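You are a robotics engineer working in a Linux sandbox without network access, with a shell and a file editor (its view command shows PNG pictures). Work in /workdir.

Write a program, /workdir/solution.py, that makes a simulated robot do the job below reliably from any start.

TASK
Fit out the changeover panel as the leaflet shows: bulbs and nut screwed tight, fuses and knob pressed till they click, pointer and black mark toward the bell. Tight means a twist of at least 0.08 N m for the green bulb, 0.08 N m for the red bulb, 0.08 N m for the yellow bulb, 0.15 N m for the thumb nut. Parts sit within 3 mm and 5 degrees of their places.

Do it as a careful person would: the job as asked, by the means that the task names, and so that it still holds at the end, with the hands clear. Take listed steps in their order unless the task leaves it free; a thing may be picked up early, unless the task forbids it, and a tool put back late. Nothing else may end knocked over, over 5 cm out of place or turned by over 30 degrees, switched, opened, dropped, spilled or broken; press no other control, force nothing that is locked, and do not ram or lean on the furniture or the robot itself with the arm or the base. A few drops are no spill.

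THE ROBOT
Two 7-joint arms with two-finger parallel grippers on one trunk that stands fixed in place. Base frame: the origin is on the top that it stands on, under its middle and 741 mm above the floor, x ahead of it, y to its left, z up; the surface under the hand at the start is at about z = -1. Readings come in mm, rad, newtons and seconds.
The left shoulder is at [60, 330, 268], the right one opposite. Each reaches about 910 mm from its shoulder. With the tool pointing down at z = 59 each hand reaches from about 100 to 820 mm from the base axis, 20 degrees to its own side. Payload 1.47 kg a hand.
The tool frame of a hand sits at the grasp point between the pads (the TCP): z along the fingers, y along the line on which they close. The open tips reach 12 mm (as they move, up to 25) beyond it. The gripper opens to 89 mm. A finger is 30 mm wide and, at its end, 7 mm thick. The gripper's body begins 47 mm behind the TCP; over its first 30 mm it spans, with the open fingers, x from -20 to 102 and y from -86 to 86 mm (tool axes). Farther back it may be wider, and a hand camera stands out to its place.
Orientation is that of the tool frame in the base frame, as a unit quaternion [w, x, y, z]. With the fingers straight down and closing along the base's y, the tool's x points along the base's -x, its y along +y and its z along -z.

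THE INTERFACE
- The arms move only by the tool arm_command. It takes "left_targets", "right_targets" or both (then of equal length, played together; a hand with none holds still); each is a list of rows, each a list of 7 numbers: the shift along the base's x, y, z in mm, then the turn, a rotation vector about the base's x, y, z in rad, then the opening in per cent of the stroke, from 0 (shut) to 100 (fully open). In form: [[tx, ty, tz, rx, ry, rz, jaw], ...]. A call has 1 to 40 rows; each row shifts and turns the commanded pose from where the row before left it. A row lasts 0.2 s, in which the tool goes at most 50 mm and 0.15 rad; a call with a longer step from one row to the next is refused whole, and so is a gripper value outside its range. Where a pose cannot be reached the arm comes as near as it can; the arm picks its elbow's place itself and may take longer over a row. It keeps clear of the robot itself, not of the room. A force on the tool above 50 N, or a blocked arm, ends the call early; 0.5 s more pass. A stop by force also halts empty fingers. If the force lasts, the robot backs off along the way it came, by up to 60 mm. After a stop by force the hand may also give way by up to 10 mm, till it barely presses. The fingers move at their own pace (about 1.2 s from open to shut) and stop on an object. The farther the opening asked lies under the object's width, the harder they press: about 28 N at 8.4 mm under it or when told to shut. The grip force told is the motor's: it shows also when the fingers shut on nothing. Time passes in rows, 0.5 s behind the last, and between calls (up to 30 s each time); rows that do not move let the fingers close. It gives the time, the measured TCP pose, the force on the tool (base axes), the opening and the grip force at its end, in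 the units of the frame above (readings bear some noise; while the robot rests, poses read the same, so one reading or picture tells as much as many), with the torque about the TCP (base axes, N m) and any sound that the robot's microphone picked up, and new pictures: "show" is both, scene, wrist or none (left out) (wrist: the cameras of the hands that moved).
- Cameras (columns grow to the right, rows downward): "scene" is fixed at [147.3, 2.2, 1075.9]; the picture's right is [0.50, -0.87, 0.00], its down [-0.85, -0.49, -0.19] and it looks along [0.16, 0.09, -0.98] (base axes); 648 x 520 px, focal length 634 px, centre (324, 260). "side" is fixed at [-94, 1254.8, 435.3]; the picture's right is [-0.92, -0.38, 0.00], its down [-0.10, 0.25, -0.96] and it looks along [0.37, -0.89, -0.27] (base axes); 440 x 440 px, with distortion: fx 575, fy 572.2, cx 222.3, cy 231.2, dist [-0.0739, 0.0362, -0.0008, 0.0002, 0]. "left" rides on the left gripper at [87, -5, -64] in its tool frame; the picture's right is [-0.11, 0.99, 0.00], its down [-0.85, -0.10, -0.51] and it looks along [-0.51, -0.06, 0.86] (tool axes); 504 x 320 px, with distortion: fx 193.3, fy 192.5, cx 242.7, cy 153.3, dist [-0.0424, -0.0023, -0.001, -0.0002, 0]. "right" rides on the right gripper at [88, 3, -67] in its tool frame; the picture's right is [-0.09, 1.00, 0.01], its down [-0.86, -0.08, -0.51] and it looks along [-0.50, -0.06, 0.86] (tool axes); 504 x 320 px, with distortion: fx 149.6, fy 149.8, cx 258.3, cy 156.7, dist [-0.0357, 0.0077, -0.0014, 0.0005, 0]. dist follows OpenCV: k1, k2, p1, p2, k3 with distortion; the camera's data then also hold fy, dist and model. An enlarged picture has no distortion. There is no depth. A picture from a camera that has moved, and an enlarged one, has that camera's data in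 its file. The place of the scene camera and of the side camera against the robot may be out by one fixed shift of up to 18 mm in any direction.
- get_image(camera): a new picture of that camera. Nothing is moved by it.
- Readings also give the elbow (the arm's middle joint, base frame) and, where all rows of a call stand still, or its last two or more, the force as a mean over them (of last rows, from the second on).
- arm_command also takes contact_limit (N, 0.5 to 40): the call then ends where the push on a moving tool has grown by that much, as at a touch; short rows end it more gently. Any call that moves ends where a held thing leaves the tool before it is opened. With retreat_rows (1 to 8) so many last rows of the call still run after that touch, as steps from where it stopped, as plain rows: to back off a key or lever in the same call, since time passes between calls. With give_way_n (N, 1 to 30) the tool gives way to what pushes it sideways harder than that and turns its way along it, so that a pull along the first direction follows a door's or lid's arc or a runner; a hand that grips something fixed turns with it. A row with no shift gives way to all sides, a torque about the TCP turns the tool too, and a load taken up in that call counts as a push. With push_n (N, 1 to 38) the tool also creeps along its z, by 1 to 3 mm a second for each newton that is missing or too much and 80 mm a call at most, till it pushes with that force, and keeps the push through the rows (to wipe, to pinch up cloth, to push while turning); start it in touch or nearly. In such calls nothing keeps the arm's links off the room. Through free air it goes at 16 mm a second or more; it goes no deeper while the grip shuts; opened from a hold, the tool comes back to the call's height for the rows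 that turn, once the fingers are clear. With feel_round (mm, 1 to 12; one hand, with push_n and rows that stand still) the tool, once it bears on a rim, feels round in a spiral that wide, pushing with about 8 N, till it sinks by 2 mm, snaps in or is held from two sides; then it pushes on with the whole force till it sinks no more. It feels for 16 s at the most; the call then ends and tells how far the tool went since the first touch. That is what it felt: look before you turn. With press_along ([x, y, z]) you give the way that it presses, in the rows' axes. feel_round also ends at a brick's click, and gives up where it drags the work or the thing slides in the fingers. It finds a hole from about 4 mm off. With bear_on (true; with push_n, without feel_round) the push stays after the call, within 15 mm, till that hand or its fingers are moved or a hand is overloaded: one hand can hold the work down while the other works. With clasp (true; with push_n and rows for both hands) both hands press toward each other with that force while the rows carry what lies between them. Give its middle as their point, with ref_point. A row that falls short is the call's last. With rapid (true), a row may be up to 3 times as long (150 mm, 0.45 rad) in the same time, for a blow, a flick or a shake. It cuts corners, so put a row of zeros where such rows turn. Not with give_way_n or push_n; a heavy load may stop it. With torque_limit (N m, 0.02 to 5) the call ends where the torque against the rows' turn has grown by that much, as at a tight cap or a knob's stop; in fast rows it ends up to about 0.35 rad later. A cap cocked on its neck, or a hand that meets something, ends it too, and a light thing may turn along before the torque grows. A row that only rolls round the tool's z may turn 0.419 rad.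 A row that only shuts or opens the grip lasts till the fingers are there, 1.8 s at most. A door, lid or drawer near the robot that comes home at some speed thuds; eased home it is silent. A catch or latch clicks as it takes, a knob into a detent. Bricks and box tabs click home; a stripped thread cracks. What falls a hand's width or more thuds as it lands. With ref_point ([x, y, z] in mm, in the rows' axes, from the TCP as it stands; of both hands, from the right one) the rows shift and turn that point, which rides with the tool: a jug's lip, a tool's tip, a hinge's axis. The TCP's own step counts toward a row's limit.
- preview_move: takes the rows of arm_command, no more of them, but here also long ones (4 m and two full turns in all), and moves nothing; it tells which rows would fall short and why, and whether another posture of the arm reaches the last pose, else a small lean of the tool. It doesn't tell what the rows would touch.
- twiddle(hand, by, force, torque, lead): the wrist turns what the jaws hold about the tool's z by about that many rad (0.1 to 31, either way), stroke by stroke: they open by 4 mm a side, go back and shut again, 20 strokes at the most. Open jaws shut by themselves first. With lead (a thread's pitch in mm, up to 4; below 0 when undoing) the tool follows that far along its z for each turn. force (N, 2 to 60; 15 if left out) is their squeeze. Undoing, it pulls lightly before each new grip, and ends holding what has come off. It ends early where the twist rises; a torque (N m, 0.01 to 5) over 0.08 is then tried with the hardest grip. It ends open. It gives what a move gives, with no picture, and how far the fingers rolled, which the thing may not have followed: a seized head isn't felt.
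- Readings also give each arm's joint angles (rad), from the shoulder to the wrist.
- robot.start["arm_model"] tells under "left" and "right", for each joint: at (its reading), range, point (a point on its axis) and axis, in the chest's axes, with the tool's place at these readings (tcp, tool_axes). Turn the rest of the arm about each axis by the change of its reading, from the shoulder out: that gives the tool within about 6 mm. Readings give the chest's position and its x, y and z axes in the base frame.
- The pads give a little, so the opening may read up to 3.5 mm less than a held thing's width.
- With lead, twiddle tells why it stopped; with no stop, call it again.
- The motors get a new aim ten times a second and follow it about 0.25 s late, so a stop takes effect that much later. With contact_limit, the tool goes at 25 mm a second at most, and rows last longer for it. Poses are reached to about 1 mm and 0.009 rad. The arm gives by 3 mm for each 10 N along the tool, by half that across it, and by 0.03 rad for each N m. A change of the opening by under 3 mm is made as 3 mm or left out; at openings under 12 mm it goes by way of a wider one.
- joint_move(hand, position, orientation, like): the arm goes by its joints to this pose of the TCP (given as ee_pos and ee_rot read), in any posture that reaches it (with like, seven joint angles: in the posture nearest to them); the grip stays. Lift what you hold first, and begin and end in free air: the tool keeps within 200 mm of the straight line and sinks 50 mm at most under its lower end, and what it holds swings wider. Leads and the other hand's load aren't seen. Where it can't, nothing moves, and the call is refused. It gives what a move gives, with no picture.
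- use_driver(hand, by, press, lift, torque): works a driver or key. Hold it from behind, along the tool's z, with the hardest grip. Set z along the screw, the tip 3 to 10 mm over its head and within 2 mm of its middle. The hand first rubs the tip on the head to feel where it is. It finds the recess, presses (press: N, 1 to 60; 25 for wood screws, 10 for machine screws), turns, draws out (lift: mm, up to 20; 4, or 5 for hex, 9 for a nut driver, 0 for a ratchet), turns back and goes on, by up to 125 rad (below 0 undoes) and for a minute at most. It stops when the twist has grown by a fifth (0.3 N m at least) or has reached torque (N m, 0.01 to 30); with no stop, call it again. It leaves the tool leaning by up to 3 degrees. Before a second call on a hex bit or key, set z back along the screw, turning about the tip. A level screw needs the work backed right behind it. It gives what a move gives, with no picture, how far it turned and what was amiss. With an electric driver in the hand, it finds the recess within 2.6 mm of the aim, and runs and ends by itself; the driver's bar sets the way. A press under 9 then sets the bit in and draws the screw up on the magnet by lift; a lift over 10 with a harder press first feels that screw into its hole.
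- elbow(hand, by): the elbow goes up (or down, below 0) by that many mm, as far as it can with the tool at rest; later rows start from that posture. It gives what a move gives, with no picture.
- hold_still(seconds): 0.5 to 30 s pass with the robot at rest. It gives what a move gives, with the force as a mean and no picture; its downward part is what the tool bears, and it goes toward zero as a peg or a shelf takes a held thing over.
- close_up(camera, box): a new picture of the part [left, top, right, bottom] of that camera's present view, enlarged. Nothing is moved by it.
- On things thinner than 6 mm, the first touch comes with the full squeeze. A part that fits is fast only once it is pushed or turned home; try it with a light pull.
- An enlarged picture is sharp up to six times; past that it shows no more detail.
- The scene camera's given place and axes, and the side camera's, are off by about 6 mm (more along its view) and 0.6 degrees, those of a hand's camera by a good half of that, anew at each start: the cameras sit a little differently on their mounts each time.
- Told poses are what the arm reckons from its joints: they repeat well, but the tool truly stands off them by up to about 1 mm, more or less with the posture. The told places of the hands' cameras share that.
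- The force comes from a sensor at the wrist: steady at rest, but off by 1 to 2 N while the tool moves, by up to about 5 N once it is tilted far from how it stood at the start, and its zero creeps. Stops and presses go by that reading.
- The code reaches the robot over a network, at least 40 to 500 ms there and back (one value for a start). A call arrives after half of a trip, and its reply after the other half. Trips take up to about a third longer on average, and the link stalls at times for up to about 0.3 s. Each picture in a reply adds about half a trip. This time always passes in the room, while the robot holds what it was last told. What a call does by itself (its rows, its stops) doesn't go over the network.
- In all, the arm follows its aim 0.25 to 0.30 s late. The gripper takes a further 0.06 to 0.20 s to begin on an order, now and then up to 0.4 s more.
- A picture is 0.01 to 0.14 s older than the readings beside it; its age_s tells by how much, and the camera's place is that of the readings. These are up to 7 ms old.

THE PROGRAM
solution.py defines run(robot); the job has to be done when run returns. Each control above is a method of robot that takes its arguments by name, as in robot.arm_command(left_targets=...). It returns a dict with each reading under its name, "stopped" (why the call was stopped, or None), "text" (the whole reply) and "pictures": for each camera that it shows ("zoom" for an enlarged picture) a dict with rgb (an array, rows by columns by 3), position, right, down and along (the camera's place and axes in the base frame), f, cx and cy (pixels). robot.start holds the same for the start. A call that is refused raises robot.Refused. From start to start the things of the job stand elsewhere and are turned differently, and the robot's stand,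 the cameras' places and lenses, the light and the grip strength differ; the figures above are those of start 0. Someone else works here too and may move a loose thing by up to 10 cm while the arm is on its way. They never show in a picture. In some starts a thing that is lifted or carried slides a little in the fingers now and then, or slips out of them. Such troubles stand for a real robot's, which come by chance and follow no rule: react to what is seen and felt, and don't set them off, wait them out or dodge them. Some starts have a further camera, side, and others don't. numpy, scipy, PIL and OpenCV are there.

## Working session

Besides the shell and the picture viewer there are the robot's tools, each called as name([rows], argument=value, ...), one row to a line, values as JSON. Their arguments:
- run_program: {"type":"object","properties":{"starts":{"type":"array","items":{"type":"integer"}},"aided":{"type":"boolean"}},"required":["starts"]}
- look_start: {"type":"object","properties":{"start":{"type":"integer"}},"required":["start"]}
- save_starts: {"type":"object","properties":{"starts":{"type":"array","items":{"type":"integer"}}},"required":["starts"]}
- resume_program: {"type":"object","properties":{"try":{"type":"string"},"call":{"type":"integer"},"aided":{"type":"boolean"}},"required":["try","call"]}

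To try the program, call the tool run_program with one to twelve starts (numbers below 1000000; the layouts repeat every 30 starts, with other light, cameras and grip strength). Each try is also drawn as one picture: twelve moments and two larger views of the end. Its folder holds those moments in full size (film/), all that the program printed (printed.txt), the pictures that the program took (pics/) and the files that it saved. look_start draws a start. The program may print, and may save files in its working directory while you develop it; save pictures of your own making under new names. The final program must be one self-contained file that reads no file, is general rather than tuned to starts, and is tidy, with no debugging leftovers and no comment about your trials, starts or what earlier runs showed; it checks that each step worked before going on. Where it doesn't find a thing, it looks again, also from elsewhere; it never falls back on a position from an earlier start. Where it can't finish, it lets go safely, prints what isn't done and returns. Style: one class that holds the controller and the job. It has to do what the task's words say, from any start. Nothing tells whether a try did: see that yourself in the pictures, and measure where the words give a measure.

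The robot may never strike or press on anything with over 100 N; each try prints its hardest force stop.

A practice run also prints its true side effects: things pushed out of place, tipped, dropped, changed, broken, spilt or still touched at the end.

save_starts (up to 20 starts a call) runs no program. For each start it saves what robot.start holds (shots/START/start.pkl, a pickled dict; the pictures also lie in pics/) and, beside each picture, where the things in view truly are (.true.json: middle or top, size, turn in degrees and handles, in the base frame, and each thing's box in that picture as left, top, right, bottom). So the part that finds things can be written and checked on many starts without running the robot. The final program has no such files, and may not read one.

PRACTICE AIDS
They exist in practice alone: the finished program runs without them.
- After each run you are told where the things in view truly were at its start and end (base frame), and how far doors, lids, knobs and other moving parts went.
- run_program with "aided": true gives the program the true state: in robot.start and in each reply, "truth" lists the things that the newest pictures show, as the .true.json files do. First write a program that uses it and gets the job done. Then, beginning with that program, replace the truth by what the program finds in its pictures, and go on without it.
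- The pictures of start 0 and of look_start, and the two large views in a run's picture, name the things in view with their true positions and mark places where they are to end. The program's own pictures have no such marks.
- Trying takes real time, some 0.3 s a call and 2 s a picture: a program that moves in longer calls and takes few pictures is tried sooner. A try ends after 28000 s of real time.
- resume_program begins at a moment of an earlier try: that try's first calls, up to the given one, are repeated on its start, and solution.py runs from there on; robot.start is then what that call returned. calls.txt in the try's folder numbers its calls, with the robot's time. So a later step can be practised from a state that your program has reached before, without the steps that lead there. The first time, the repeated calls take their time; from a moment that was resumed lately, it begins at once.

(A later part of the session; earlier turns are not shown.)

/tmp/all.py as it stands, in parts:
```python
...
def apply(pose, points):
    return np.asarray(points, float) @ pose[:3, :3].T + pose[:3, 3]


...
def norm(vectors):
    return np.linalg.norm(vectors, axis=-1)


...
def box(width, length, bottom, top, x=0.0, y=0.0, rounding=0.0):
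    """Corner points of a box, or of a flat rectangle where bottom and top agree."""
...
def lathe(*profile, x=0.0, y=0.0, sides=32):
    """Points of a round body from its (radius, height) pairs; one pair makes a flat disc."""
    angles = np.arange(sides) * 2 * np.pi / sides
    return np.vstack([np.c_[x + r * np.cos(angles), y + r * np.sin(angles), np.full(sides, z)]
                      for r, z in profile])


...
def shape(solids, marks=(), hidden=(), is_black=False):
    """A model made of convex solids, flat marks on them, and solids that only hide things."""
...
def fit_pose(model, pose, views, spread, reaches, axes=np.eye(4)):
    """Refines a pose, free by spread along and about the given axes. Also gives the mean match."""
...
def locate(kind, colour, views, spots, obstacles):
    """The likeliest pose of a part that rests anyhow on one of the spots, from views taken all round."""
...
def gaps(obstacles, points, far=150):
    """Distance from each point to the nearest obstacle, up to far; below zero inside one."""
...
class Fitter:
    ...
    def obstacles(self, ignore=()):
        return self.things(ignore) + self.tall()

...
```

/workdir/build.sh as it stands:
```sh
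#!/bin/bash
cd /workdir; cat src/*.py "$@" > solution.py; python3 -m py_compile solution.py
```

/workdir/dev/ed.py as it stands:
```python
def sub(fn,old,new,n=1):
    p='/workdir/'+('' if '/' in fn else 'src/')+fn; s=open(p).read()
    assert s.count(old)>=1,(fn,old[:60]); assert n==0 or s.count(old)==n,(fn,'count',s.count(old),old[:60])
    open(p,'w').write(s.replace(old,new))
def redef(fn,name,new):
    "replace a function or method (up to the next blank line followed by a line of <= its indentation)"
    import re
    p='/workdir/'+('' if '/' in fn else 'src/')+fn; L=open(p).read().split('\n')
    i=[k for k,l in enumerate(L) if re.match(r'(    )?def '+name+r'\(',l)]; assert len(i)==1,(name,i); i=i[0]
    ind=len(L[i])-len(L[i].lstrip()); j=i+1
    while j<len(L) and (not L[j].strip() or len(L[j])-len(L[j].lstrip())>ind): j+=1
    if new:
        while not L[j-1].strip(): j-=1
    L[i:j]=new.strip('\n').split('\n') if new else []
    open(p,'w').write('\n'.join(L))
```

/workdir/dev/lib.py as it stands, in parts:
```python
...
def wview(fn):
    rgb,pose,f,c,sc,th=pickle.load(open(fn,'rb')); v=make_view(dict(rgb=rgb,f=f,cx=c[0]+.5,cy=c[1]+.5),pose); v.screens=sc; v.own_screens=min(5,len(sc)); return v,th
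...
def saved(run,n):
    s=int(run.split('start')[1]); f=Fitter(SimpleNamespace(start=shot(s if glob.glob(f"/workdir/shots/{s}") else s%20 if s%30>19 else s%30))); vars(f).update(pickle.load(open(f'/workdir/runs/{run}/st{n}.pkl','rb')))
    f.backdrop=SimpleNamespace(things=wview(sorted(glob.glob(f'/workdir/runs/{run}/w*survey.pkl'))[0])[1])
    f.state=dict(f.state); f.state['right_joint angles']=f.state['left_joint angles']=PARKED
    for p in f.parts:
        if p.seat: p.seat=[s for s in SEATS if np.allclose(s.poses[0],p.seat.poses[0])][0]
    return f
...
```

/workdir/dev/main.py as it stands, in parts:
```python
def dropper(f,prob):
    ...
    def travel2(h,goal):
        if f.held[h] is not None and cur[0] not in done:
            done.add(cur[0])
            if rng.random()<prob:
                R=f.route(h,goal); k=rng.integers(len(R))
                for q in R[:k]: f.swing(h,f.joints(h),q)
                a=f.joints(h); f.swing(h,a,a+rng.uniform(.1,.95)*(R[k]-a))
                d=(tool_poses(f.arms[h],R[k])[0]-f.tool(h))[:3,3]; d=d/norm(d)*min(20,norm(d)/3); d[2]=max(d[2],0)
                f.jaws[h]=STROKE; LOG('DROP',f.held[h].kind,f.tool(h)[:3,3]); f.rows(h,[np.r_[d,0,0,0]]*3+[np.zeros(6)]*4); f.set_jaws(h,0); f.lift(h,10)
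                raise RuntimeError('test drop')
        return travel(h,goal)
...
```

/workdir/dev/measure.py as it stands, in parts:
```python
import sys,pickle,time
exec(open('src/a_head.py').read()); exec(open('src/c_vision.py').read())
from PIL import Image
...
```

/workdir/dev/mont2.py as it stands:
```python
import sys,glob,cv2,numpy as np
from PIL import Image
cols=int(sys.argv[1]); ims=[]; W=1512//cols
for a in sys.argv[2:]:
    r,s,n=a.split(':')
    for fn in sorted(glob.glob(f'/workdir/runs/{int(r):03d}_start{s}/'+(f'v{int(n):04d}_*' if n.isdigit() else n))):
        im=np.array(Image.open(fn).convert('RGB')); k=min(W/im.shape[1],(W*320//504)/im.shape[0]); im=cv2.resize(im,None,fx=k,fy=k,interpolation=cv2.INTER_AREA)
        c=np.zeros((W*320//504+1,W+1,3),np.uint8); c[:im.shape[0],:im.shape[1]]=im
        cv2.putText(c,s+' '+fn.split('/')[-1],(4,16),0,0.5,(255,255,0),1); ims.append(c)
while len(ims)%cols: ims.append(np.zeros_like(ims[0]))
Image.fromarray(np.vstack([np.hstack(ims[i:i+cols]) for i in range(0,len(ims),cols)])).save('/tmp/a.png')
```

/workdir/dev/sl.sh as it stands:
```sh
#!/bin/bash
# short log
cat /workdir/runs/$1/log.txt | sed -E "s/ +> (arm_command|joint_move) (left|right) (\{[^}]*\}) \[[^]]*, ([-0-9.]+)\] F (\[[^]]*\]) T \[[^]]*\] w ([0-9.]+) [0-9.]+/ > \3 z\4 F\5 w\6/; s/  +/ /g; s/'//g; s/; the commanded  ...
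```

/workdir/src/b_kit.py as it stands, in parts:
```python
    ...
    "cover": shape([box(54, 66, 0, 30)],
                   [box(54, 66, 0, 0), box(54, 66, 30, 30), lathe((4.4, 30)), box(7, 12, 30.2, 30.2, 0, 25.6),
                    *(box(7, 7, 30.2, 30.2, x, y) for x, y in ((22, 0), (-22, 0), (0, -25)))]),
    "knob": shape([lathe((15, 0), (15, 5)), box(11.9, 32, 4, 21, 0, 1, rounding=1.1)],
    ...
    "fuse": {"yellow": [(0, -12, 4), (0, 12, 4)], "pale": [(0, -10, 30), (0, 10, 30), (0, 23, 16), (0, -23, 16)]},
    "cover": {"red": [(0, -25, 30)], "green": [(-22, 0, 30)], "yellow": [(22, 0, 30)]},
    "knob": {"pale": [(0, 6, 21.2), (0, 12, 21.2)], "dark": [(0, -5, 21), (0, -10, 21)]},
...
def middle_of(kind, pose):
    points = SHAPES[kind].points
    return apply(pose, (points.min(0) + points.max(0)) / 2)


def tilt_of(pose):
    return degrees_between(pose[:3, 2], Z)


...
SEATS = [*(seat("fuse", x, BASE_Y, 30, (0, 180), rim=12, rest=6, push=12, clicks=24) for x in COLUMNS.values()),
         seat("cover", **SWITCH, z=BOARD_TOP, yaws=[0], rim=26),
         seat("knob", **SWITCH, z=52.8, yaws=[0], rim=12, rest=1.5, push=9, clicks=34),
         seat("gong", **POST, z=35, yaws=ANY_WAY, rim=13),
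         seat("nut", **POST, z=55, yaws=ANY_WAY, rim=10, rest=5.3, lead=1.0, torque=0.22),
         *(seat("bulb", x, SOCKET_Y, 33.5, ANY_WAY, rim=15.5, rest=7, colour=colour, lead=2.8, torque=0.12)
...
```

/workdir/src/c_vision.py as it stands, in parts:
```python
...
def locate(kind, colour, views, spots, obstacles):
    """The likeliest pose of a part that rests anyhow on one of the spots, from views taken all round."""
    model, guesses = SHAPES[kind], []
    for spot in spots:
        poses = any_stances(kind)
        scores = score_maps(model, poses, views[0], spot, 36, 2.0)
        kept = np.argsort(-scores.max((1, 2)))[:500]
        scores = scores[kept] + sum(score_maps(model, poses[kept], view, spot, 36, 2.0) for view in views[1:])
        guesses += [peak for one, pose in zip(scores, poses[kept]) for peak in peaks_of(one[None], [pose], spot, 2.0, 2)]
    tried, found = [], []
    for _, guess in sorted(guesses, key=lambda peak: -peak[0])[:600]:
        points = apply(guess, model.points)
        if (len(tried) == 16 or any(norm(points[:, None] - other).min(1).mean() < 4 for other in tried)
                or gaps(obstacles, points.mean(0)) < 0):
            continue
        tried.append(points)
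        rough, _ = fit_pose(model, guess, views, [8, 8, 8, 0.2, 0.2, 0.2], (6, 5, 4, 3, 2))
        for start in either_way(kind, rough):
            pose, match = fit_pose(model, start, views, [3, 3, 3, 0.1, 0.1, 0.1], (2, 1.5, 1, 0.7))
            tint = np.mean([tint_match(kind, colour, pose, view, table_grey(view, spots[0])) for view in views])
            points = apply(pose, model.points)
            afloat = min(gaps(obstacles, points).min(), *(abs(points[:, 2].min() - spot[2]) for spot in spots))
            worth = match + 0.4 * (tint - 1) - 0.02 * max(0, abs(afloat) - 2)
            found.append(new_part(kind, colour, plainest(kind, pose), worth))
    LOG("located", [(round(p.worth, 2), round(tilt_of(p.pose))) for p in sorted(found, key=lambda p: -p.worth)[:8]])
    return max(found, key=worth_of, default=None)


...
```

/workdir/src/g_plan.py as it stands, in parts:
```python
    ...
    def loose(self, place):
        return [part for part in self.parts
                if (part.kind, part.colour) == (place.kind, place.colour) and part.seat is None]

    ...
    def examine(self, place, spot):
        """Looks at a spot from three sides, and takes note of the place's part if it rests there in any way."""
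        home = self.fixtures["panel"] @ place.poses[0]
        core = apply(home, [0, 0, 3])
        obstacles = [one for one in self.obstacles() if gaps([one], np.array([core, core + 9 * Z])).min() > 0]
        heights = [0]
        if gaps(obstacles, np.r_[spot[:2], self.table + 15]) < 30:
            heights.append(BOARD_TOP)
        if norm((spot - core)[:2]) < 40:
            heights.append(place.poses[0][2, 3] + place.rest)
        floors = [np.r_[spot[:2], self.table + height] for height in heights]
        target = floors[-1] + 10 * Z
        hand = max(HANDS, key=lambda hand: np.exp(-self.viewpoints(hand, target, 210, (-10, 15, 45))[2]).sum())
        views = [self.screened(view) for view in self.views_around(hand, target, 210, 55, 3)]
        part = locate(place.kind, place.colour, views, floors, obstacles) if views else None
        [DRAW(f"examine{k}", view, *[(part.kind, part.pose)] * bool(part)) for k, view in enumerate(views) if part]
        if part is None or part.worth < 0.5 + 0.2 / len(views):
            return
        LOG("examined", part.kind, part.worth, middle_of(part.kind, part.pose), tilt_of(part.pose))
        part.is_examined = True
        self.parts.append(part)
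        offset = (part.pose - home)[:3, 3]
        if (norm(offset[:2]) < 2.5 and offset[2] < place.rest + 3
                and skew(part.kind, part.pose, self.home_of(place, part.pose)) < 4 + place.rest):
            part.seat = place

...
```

```bash
cd /workdir && python3 dev/mont2.py 3 38:10:373 38:10:393 38:11:350 38:11:360; grep -h located runs/038_start1[01]/log.txt | sed 's/np.float64//g' | grep "c373\|c393\|c350\|c360" | cut -c1-200
```

```text
[825 c373] located [((0.42), 179), ((0.42), 179), ((0.42), 179), ((0.42), 179), ((0.42), 179), ((0.42), 179), ((0.42), 179), ((0.42), 179)]
[894 c393] located [((-0.17), 123), ((-0.18), 80), ((-0.24), 73), ((-0.24), 80), ((-0.24), 126), ((-0.25), 167), ((-0.26), 174), ((-0.26), 174)]
[597 c350] located [((0.43), 180), ((0.43), 180), ((0.42), 180), ((0.42), 180), ((0.42), 180), ((0.42), 180), ((0.42), 180), ((0.42), 180)]
[624 c360] located [((0.37), 178), ((0.37), 178), ((0.28), 178), ((0.28), 178), ((0.26), 158), ((0.14), 27), ((0.13), 153), ((0.13), 153)]
```

View /tmp/a.png

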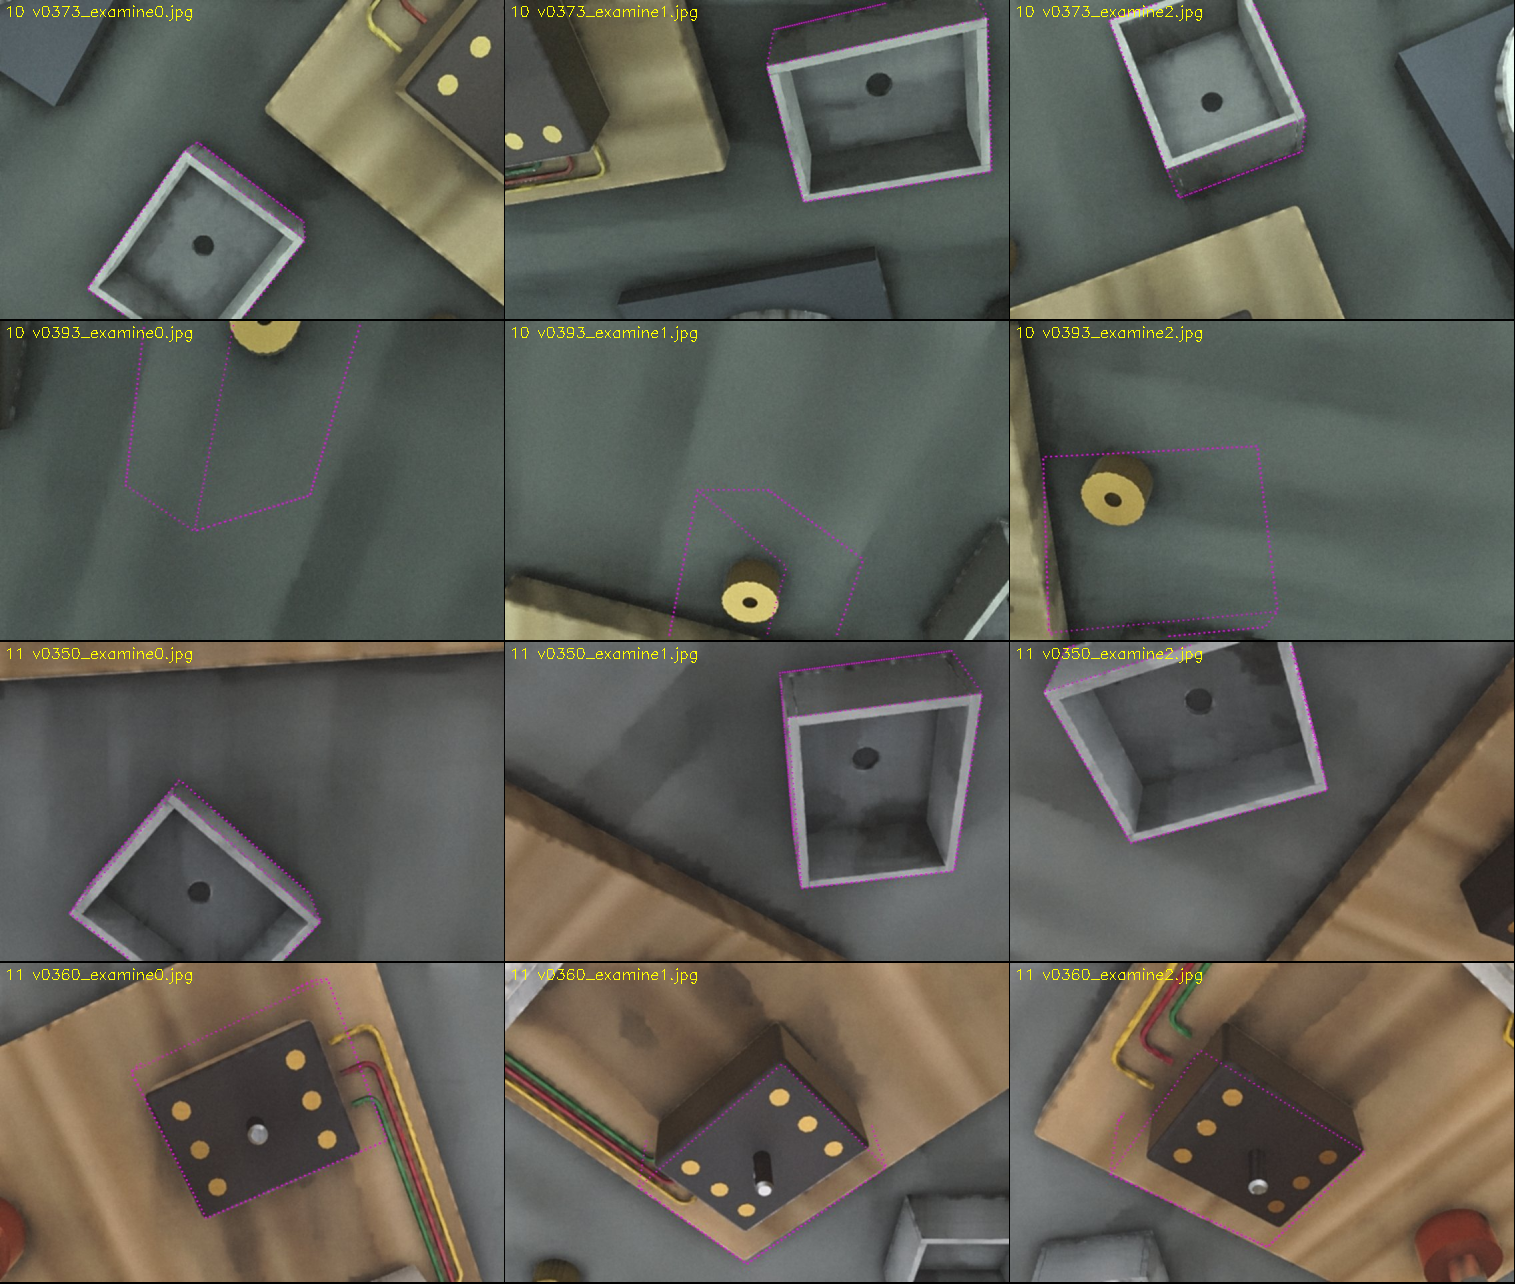

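```bash
cd /workdir && cat > /tmp/ed8.py <<'E'
exec(open('/workdir/dev/ed.py').read())
sub('b_kit.py','''{"red": [(0, -25, 30)], "green": [(-22, 0, 30)], "yellow": [(22, 0, 30)]}''','''{"red": [(0, -25, 30.2)], "green": [(-22, 0, 30.2)], "yellow": [(22, 0, 30.2)]}''')
sub('b_kit.py','''                   [box(54, 66, 0, 0), box(54, 66, 30, 30), lathe((4.4, 30)), box(7, 12, 30.2, 30.2, 0, 25.6),
''','''                   [box(54, 66, 0, 0), box(48, 60, 0, 0), box(54, 66, 30, 30), lathe((4.4, 30)),
                    box(7, 12, 30.2, 30.2, 0, 25.6),
''')
E
python3 /tmp/ed8.py; cat > /tmp/k.py <<'E'
exec(open('dev/lib.py').read())
def LOG(*a): pass
for run,st,n,xy in (('038_start10',352,373,(215,-365)),('038_start11',329,350,(415,-350))):
    f=saved(run,st); V=[wview(f'runs/{run}/w{n:04d}_examine{k}.pkl')[0] for k in range(3)]
    p=locate('cover',None,V,[np.array([*xy,f.table])],f.obstacles(f.loose(SEATS[3])))
    print(n,round(p.worth,2),middle_of('cover',p.pose),round(tilt_of(p.pose)),[round(fit_pose(shape([],[box(w,w+12,0,0)]),p.pose,V,[.1,.1,.1,0,0,0],(1,.7))[1],2) for w in (46.8,47.4,48,48.6)])
E
python3 /tmp/k.py; for s in 7 10 11 14; do echo == $s; dev/sl.sh 038_start$s 150 | grep "DROP\|examined\|SETBACK\|NOPLAN\|dislodge\|PLAN.*False" | grep -v "test drop\|nowhere" | sed -E 's/\.[0-9]+([] ])/\1/g; s/examined ([a-z]+) 0/ex \1/' | cut -c1-110; done
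```

```text
373 0.83 [ 218.77 -409.51    5.8 ] 180 [0.6, 0.8, 0.87, 0.67]
350 0.85 [ 401.59 -387.72   14.03] 180 [0.55, 0.81, 0.91, 0.62]
== 7
[126 c59] DROP fuse [326 184 132]
[166 c84] ex fuse [449 280 5] 89.56
[240 c127] DROP fuse [306. 2 129]
[283 c154] ex fuse [315 54 27] 100.74
[283 c154] PLAN fuse right False 3 52 70 4 [333 56 30] 100 [459 124 5] 90.00
[410 c223] ex fuse [357 148 12] 179.85
[410 c223] NOPLAN
[410 c223] dislodge right -3 [[ 0. 0. -1. ]
[464 c240] ex fuse [391 149 12] 179.84
[464 c240] PLAN fuse left False 6 52 70 29 [391 149 30] 179 [450. 338 5] 90.00
[517 c257] DROP fuse [411 272 101]
[552 c281] ex fuse [439 341 5] 100.98
[552 c281] PLAN fuse left False 3 52 70 10 [431 325 9 ] 100 [450. 338 5] 90.00
[680 c349] DROP cover [ 398 -289 93]
[717 c373] ex cover [ 368 -311 9] 0.28
[806 c415] DROP knob [ 373 -388 123]
[847 c439] ex knob [ 389 -385 5] 119.48
[847 c439] PLAN knob right False 3 32 50 29 [ 382 -378 10] 119 [ 407 -522 5] 45.00
[907 c468] ex knob [ 403 -531 5] 0.11
[1009 c523] DROP gong [ 384 -230 116]
[1046 c549] ex gong [ 388 -223 20] 42.53
[1137 c590] DROP nut [ 445 -222 128]
[1174 c616] ex nut [ 462 -207 5] 89.76
[1174 c616] PLAN nut left False 1 14 32 0 [ 467 -202 5] 89 [ 350. -313. 6] 90.00
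[1268 c651] ex nut [ 352 -320 5] 89.71
[1268 c651] PLAN nut right False 1 22 40 19 [ 352 -327 5] 89 [ 451 -462 -1] 20.00
[1334 c681] ex nut [ 450 -461 1] 0.33
[1536 c716] PLAN green bulb left False 2 28 46 0 [463 -56 8] 89 [ 490. -110 8] 90.00
[1572 c732] DROP bulb [489. -46 98]
[1584 c747] PLAN green bulb left False 2 28 38 0 [433 5 8] 89 [465 113 8] 90.00
[1620 c758] ex bulb [463 10 8] 89.97
[1620 c758] PLAN green bulb left False 2 28 38 0 [433 5 8] 89 [465 113 8] 90.00
[1799 c820] PLAN red bulb right False 2 28 46 0 [493 56 8] 90 [465 93 8] 90.00
[1824 c833] DROP bulb [447 117 98]
[1867 c860] ex bulb [408 173 8] 91.03
[1885 c867] SETBACK red bulb it does not lie as it was thought to 
[1895 c881] PLAN red bulb right False 2 28 46 0 [446 213 8] 89 [450. 170 8] 90.00
[1932 c893] ex bulb [462 187 8] 90.16
[1932 c893] PLAN red bulb right False 2 28 46 0 [446 213 8] 90 [450. 170 8] 90.00
[2103 c950] PLAN yellow bulb right False 3 28 46 10 [ 84 117 8] 89 [465 93 8] 90.00
[2149 c967] DROP bulb [282 171 101]
[2162 c982] PLAN yellow bulb right False 3 61 71 0 [341 233 8 ] 90 [450. 170 8] 90.00
[2195 c993] ex bulb [315 218 8] 89.87
[2195 c993] PLAN yellow bulb right False 3 61 71 0 [341 233 8] 89 [450. 170 8] 90.00
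== 10
[154 c64] DROP fuse [425 25 99]
[211 c90] ex fuse [591 29 1] 89.17
[283 c124] PLAN fuse right False 3 52 70 0 [210 157 1 ] 90 [151 120. 1] 90.00
[312 c136] DROP fuse [175 132 85]
[367 c162] ex fuse [172 125 1] 89.67
[475 c217] ex fuse [400 -2 15 ] 110.47
[520 c230] SETBACK fuse the fingers did not shut on it squarely 
[563 c251] SETBACK fuse the fingers met something on their way down 
[574 c265] PLAN fuse left False 6 36 54 39 [385 -0 21] 110 [565 190 1 ] 90.00
[619 c278] DROP fuse [510 105 104]
[674 c304] ex fuse [520 35 1] 89.99
[772 c349] DROP cover [ 328 -372 107]
[2982 c1171] ex cover [ 269 -292 -1] 2.33
[2982 c1171] NOPLAN
[2982 c1171] SETBACK cover no hand can get at it where it lies 
== 11
[120 c60] DROP fuse [196 -37 135]
[156 c86] ex fuse [174 -45 10 ] 89.25
[186 c97] SETBACK fuse it does not lie as it was thought to 
[221 c122] ex fuse [170 50 10] 89.48
[275 c154] PLAN fuse right False 3 36 54 0 [287 287 10] 89 [294 329 10] 90.00
[304 c166] DROP fuse [288 305 95. ]
[340 c192] ex fuse [295 305 10] 90.09
[400 c228] PLAN fuse right False 4 36 54 14 [110 141 10] 89 [150. 21 10] 90.00
[422 c241] DROP fuse [143 83 102. ]
[462 c268] ex fuse [141 84 9] 100.07
[462 c268] PLAN fuse right False 4 40 58 10 [143 67 12 ] 100 [150. 21 10] 90.00
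[560 c326] DROP cover [ 361 -268 118]
== 14
[159 c65] DROP fuse [ 327 -122 136]
[219 c94] ex fuse [181 257 5] 89.27
[289 c127] PLAN fuse right False 4 52 70 15 [108 108 4] 89 [479 244 4] 90.00
[330 c145] DROP fuse [266 244 92]
[346 c161] PLAN fuse right False 4 36 54 0 [299 250 4] 89 [194 290 4] 90.00
[390 c173] ex fuse [281 248 5] 90.07
[390 c173] PLAN fuse right False 4 36 54 0 [299 250 5] 90 [194 290 4] 90.00
[562 c252] ex fuse [ 251 -118 33] 179.66
[562 c252] PLAN fuse right False 3 22 40 40 [ 251 -118 51] 179 [ 430. -298 19] 90.00
[615 c264] SETBACK fuse it does not lie as it was thought to 
[665 c289] ex fuse [ 251 -118 34] 179.83
[665 c289] PLAN fuse right False 3 22 40 50 [ 251 -118 52] 179 [ 439 -295 19] 90.00
[728 c306] DROP fuse [ 261 -153 126]
[783 c333] ex fuse [ 284 -168 44] 87.35
[783 c333] PLAN fuse left False 4 36 54 24 [ 283 -186 43] 87 [ 274 -309 4] 90.00
[934 c402] ex cover [ 167 -428 8 ] 0.65
[985 c414] DROP cover [ 316. -365 105]
[1032 c438] ex cover [ 275 -327 8] 0.24
[1136 c482] DROP knob [ 445 -193 137]
[1187 c507] ex knob [ 461 -211 3] 119.00
[1187 c507] PLAN knob right False 3 32 50 29 [ 466 -219 8] 119 [ 494 -423 6] 55.00
[1262 c535] ex knob [ 504 -431 4] 0.50
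[1363 c585] SETBACK gong it does not lie as it was thought to 
[1402 c608] ex gong [ 465 -424 4] 0.32
[1442 c621] DROP gong [384 -37 125]
[1485 c647] ex gong [384 -37 39] 33.83
[1600 c691] DROP nut [ 320 -252 127]
[1652 c718] ex nut [ 319 -234 0] 0.89
[1904 c770] DROP bulb [330 86 96]
[1960 c797] ex bulb [267 119 7] 89.89
[2112 c835] PLAN red bulb right False 2 61 79 0 [389 144 8] 90 [476 164 8] 90.00
[2152 c852] DROP bulb [423 171 92]
[2201 c879] ex bulb [533 143 7] 90.70
```

```bash
cd /workdir && cat > /tmp/ed9.py <<'E'
exec(open('/workdir/dev/ed.py').read())
sub('c_vision.py','''            points = apply(pose, model.points)
            afloat = min(gaps(obstacles, points).min(), *(abs(points[:, 2].min() - spot[2]) for spot in spots))
''','''            points = np.vstack([apply(pose, model.points), middle_of(kind, pose)])
            heights = points[:, 2].min() - np.array(spots)[:, 2]
            afloat = min(gaps(obstacles, points).min(), heights[0], *np.abs(heights))
''')
sub('c_vision.py','''rests anyhow on one of the spots, from views taken all round.''','''rests anyhow on one of the spots, the lowest first, from views all round.''')
sub('g_plan.py','''and offset[2] < place.rest + 3''','''and -3 < offset[2] < place.rest + 3''')
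sub('dev/main.py','if rng.random()<prob:',"if rng.random()<prob*(.3 if f.held[h].kind=='fuse' else 1):")
sub('dev/main.py','min(20,norm(d)/3)','min(35,norm(d)/3)')
E
python3 /tmp/ed9.py; sed -i 's/^CAP_REAL,CAP_SIM,DROP=.*/CAP_REAL,CAP_SIM,DROP=6000,4500,0.9/' dev/dbg.py; ./build.sh dev/dbg.py dev/main.py; du -sh runs; df -h /workdir | tail -1
```

```text
9.8G	runs
/dev/vda        252G   12G   70G  15% /
```

run_program(starts=[10,11,31,33,35,38])

```text
start 10: the program ran to its end; ended at 4501 s after 1805 calls; force stops 0; side effects: cb yellow on the floor; picture: runs/039_start10/film.png
truly, at the start (base frame, mm): changeover panel middle [330.0, -192.0, 23.0], turned -94.0 degrees; switch cover middle [346.0, -488.0, 6.0], turned -166.0 degrees; bell gong middle [489.0, -263.0, 1.0], turned 142.0 degrees; green bulb middle [513.0, -68.0, 5.0], turned 100.0 degrees; red bulb middle [473.0, 229.0, 5.0], turned -17.0 degrees; yellow bulb middle [164.0, -36.0, 5.0], turned -103.0 degrees; porcelain fuse middle [592.0, 29.0, 2.0], turned 163.0 degrees; porcelain fuse middle [202.0, 173.0, 2.0], turned 121.0 degrees; porcelain fuse middle [517.0, 13.0, 2.0], turned 89.0 degrees; pointer knob middle [83.0, -453.0, 1.0], turned -35.0 degrees; thumb nut middle [326.0, -386.0, -2.0], turned -129.0 degrees; leaflet middle [647.0, -270.0, 123.0], turned -97.0 degrees; bulb block middle [349.0, 58.0, 3.0], turned -96.0 degrees; grooved block middle [378.0, 140.0, 0.0], turned -92.0 degrees
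truly, at the end (base frame, mm): changeover panel middle [329.0, -192.0, 23.0], turned -95.0 degrees; switch cover middle [270.0, -296.0, 28.0], turned -95.0 degrees; bell gong middle [384.0, -305.0, 36.0], turned -30.0 degrees; green bulb middle [409.0, -73.0, 54.0], turned -160.0 degrees; red bulb middle [403.0, -140.0, 54.0], turned -21.0 degrees; yellow bulb middle [-227.0, -240.0, -735.0], turned 67.0 degrees; porcelain fuse middle [289.0, -64.0, 39.0], turned 86.0 degrees; porcelain fuse middle [284.0, -131.0, 39.0], turned 86.0 degrees; porcelain fuse middle [279.0, -197.0, 39.0], turned -94.0 degrees; pointer knob middle [272.0, -296.0, 54.0], turned -94.0 degrees; thumb nut middle [384.0, -305.0, 53.0], turned 129.0 degrees; scrap tray middle [415.0, 951.0, 2.0], turned -96.0 degrees
fuse: test drop
fuse: test drop
cover: test drop
cover: it does not go into its place
cover: it does not go into its place
cover: it does not go into its place
cover: it does not go into its place
cover: it does not go into its place
cover: it does not lie as it was thought to
knob: test drop
gong: test drop
nut: test drop
green bulb: test drop
red bulb: test drop
yellow bulb: test drop
yellow bulb: it is nowhere to be seen
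yellow bulb: it is nowhere to be seen
yellow bulb: it is nowhere to be seen
CRASH <run_path>.Cap

start 11: the program ran to its end; ended at 1720 s after 793 calls; force stops 0; side effects: none; picture: runs/039_start11/film.png
truly, at the start (base frame, mm): changeover panel middle [382.0, -142.0, 32.0], turned -77.0 degrees; switch cover middle [425.0, -443.0, 14.0], turned 43.0 degrees; bell gong middle [120.0, -193.0, 9.0], turned 82.0 degrees; green bulb middle [407.0, 83.0, 13.0], turned 146.0 degrees; red bulb middle [201.0, -130.0, 13.0], turned -88.0 degrees; yellow bulb middle [467.0, 198.0, 13.0], turned -79.0 degrees; porcelain fuse middle [100.0, -66.0, 10.0], turned 23.0 degrees; porcelain fuse middle [106.0, 158.0, 10.0], turned 107.0 degrees; porcelain fuse middle [272.0, 279.0, 10.0], turned -156.0 degrees; pointer knob middle [319.0, -520.0, 10.0], turned 41.0 degrees; thumb nut middle [214.0, -303.0, 6.0], turned -153.0 degrees; leaflet middle [650.0, -101.0, 132.0], turned -86.0 degrees; bulb block middle [314.0, 139.0, 11.0], turned -82.0 degrees; broad beans tin middle [736.0, -555.0, 53.0], turned -26.0 degrees; grooved block middle [302.0, 223.0, 9.0], turned -82.0 degrees
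truly, at the end (base frame, mm): changeover panel middle [382.0, -142.0, 32.0], turned -77.0 degrees; switch cover middle [357.0, -258.0, 36.0], turned -77.0 degrees; bell gong middle [468.0, -232.0, 44.0], turned 171.0 degrees; green bulb middle [422.0, -4.0, 63.0], turned -176.0 degrees; red bulb middle [437.0, -70.0, 63.0], turned 93.0 degrees; yellow bulb middle [452.0, -135.0, 63.0], turned -47.0 degrees; porcelain fuse middle [305.0, -31.0, 47.0], turned 103.0 degrees; porcelain fuse middle [335.0, -162.0, 47.0], turned -77.0 degrees; porcelain fuse middle [320.0, -96.0, 47.0], turned 103.0 degrees; pointer knob middle [358.0, -258.0, 63.0], turned -77.0 degrees; thumb nut middle [468.0, -233.0, 61.0], turned -126.0 degrees
cover: test drop
knob: test drop
gong: test drop
nut: test drop
green bulb: test drop
red bulb: test drop
yellow bulb: test drop
The panel is fitted out.

start 31: the program ran to its end; ended at 1908 s after 828 calls; force stops 0; side effects: none; picture: runs/039_start31/film.png
truly, at the start (base frame, mm): changeover panel middle [373.0, -145.0, 23.0], turned -80.0 degrees; switch cover middle [539.0, -366.0, 5.0], turned -111.0 degrees; bell gong middle [400.0, -419.0, 0.0], turned -108.0 degrees; green bulb middle [506.0, -6.0, 4.0], turned -25.0 degrees; red bulb middle [533.0, -134.0, 4.0], turned -107.0 degrees; yellow bulb middle [190.0, 230.0, 4.0], turned -149.0 degrees; porcelain fuse middle [189.0, -60.0, 1.0], turned 115.0 degrees; porcelain fuse middle [74.0, 72.0, 1.0], turned 59.0 degrees; porcelain fuse middle [518.0, 171.0, 1.0], turned 35.0 degrees; pointer knob middle [205.0, -389.0, 1.0], turned -11.0 degrees; thumb nut middle [457.0, -482.0, -3.0], turned -162.0 degrees; leaflet middle [693.0, -96.0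, 123.0], turned -84.0 degrees; bulb block middle [361.0, 94.0, 2.0], turned -81.0 degrees; grooved block middle [320.0, 162.0, 0.0], turned -80.0 degrees
truly, at the end (base frame, mm): changeover panel middle [373.0, -145.0, 23.0], turned -80.0 degrees; switch cover middle [343.0, -260.0, 27.0], turned -80.0 degrees; bell gong middle [455.0, -240.0, 35.0], turned -31.0 degrees; green bulb middle [420.0, -10.0, 54.0], turned 21.0 degrees; red bulb middle [432.0, -76.0, 54.0], turned 156.0 degrees; yellow bulb middle [444.0, -141.0, 54.0], turned -22.0 degrees; porcelain fuse middle [314.0, -97.0, 38.0], turned 100.0 degrees; porcelain fuse middle [326.0, -163.0, 38.0], turned -80.0 degrees; porcelain fuse middle [302.0, -31.0, 38.0], turned -80.0 degrees; pointer knob middle [344.0, -260.0, 54.0], turned -80.0 degrees; thumb nut middle [456.0, -240.0, 52.0], turned -54.0 degrees; scrap tray middle [151.0, 955.0, 1.0], turned -80.0 degrees; tomato paste tin middle [566.0, 796.0, 48.0], turned -67.0 degrees
cover: test drop
cover: it does not lie as it was thought to
knob: test drop
gong: test drop
nut: test drop
green bulb: test drop
red bulb: test drop
yellow bulb: test drop
The panel is fitted out.

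start 33: the program ran to its end; ended at 1718 s after 680 calls; force stops 0; side effects: none; picture: runs/039_start33/film.png
truly, at the start (base frame, mm): changeover panel middle [296.0, 135.0, 24.0], turned -95.0 degrees; switch cover middle [292.0, -224.0, 7.0], turned 31.0 degrees; bell gong middle [376.0, -266.0, 2.0], turned -91.0 degrees; green bulb middle [441.0, 36.0, 6.0], turned -95.0 degrees; red bulb middle [520.0, 433.0, 6.0], turned 15.0 degrees; yellow bulb middle [470.0, 170.0, 6.0], turned -116.0 degrees; porcelain fuse middle [359.0, 549.0, 3.0], turned 160.0 degrees; porcelain fuse middle [479.0, 318.0, 3.0], turned -83.0 degrees; porcelain fuse middle [92.0, 220.0, 3.0], turned -66.0 degrees; pointer knob middle [446.0, -21.0, 2.0], turned -33.0 degrees; thumb nut middle [190.0, -210.0, -1.0], turned -79.0 degrees; leaflet middle [624.0, 98.0, 124.0], turned -93.0 degrees; bulb block middle [332.0, 376.0, 4.0], turned -105.0 degrees; grooved block middle [336.0, 468.0, 1.0], turned -102.0 degrees; istikan tea glass middle [659.0, 539.0, 37.0], turned -93.0 degrees; blue-rimmed tea saucer middle [659.0, 539.0, 1.0], turned -106.0 degrees
truly, at the end (base frame, mm): changeover panel middle [295.0, 135.0, 24.0], turned -95.0 degrees; switch cover middle [237.0, 31.0, 29.0], turned -95.0 degrees; bell gong middle [350.0, 22.0, 37.0], turned -110.0 degrees; green bulb middle [376.0, 253.0, 55.0], turned -94.0 degrees; red bulb middle [370.0, 186.0, 55.0], turned 156.0 degrees; yellow bulb middle [364.0, 120.0, 55.0], turned 159.0 degrees; porcelain fuse middle [256.0, 263.0, 40.0], turned 85.0 degrees; porcelain fuse middle [251.0, 197.0, 40.0], turned 85.0 degrees; porcelain fuse middle [245.0, 130.0, 40.0], turned -95.0 degrees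; pointer knob middle [237.0, 31.0, 55.0], turned -95.0 degrees; thumb nut middle [350.0, 22.0, 54.0], turned -60.0 degrees; grooved block middle [336.0, 468.0, 1.0], turned -102.0 degrees; bulb block middle [332.0, 376.0, 4.0], turned -105.0 degrees
knob: test drop
gong: test drop
gong: it does not lie as it was thought to
green bulb: test drop
yellow bulb: test drop
The panel is fitted out.

start 35: the program ran to its end; ended at 2774 s after 1238 calls; force stops 0; side effects: none; picture: runs/039_start35/film.png
truly, at the start (base frame, mm): changeover panel middle [298.0, 62.0, 31.0], turned -104.0 degrees; switch cover middle [251.0, -363.0, 13.0], turned -82.0 degrees; bell gong middle [295.0, -199.0, 8.0], turned 51.0 degrees; green bulb middle [352.0, 279.0, 12.0], turned 49.0 degrees; red bulb middle [486.0, 250.0, 12.0], turned 122.0 degrees; yellow bulb middle [222.0, 366.0, 12.0], turned 130.0 degrees; porcelain fuse middle [359.0, 537.0, 9.0], turned 45.0 degrees; porcelain fuse middle [582.0, 368.0, 9.0], turned 30.0 degrees; porcelain fuse middle [494.0, 442.0, 9.0], turned 99.0 degrees; pointer knob middle [434.0, -229.0, 9.0], turned 79.0 degrees; thumb nut middle [239.0, -250.0, 5.0], turned -102.0 degrees; leaflet middle [649.0, 69.0, 131.0], turned -92.0 degrees; bulb block middle [332.0, 322.0, 10.0], turned -94.0 degrees; grooved block middle [317.0, 457.0, 8.0], turned -90.0 degrees; istikan tea glass middle [638.0, 598.0, 43.0], turned -124.0 degrees; blue-rimmed tea saucer middle [638.0, 598.0, 8.0], turned -136.0 degrees
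truly, at the end (base frame, mm): changeover panel middle [299.0, 62.0, 31.0], turned -104.0 degrees; switch cover middle [224.0, -30.0, 35.0], turned -104.0 degrees; bell gong middle [335.0, -58.0, 43.0], turned -43.0 degrees; green bulb middle [397.0, 167.0, 62.0], turned 139.0 degrees; red bulb middle [381.0, 102.0, 62.0], turned 110.0 degrees; yellow bulb middle [364.0, 37.0, 62.0], turned 176.0 degrees; porcelain fuse middle [281.0, 195.0, 46.0], turned -104.0 degrees; porcelain fuse middle [248.0, 65.0, 46.0], turned -104.0 degrees; porcelain fuse middle [264.0, 130.0, 46.0], turned -104.0 degrees; pointer knob middle [225.0, -31.0, 62.0], turned -104.0 degrees; thumb nut middle [335.0, -58.0, 60.0], turned -1.0 degrees; grooved block middle [317.0, 457.0, 8.0], turned -90.0 degrees; istikan tea glass middle [638.0, 598.0, 43.0], turned -124.0 degrees
cover: test drop
cover: it is nowhere to be seen
cover: it is nowhere to be seen
knob: it does not lie as it was thought to
knob: test drop
gong: test drop
nut: test drop
green bulb: test drop
red bulb: test drop
yellow bulb: test drop
The panel is fitted out.

start 38: the program ran to its end; ended at 2558 s after 1024 calls; force stops 0; side effects: none; picture: runs/039_start38/film.png
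truly, at the start (base frame, mm): changeover panel middle [313.0, -180.0, 31.0], turned -85.0 degrees; switch cover middle [342.0, -645.0, 13.0], turned 2.0 degrees; bell gong middle [375.0, -457.0, 8.0], turned -61.0 degrees; green bulb middle [135.0, 213.0, 12.0], turned -136.0 degrees; red bulb middle [460.0, 1.0, 12.0], turned 73.0 degrees; yellow bulb middle [295.0, 88.0, 12.0], turned 175.0 degrees; porcelain fuse middle [308.0, 271.0, 9.0], turned 53.0 degrees; porcelain fuse middle [479.0, 181.0, 9.0], turned 43.0 degrees; porcelain fuse middle [153.0, 50.0, 9.0], turned -5.0 degrees; pointer knob middle [491.0, -497.0, 9.0], turned -178.0 degrees; thumb nut middle [470.0, -331.0, 5.0], turned 178.0 degrees; bulb block middle [306.0, 49.0, 10.0], turned -84.0 degrees; leaflet middle [645.0, -199.0, 131.0], turned -81.0 degrees; grooved block middle [266.0, 145.0, 8.0], turned -81.0 degrees
truly, at the end (base frame, mm): changeover panel middle [312.0, -179.0, 31.0], turned -84.0 degrees; switch cover middle [273.0, -292.0, 35.0], turned -84.0 degrees; bell gong middle [387.0, -281.0, 43.0], turned 63.0 degrees; green bulb middle [370.0, -48.0, 62.0], turned 34.0 degrees; red bulb middle [377.0, -115.0, 62.0], turned 61.0 degrees; yellow bulb middle [383.0, -182.0, 62.0], turned -42.0 degrees; porcelain fuse middle [251.0, -60.0, 47.0], turned 95.0 degrees; porcelain fuse middle [264.0, -193.0, 46.0], turned -85.0 degrees; porcelain fuse middle [257.0, -126.0, 46.0], turned 96.0 degrees; pointer knob middle [274.0, -292.0, 62.0], turned -84.0 degrees; thumb nut middle [387.0, -281.0, 60.0], turned 159.0 degrees; scrap tray middle [193.0, 937.0, 9.0], turned -84.0 degrees; tomato paste tin middle [594.0, 746.0, 56.0], turned -71.0 degrees
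fuse: test drop
fuse: test drop
fuse: test drop
cover: test drop
knob: test drop
knob: it is nowhere to be seen
gong: test drop
nut: it does not lie as it was thought to
nut: test drop
green bulb: test drop
red bulb: test drop
yellow bulb: test drop
The panel is fitted out.
```

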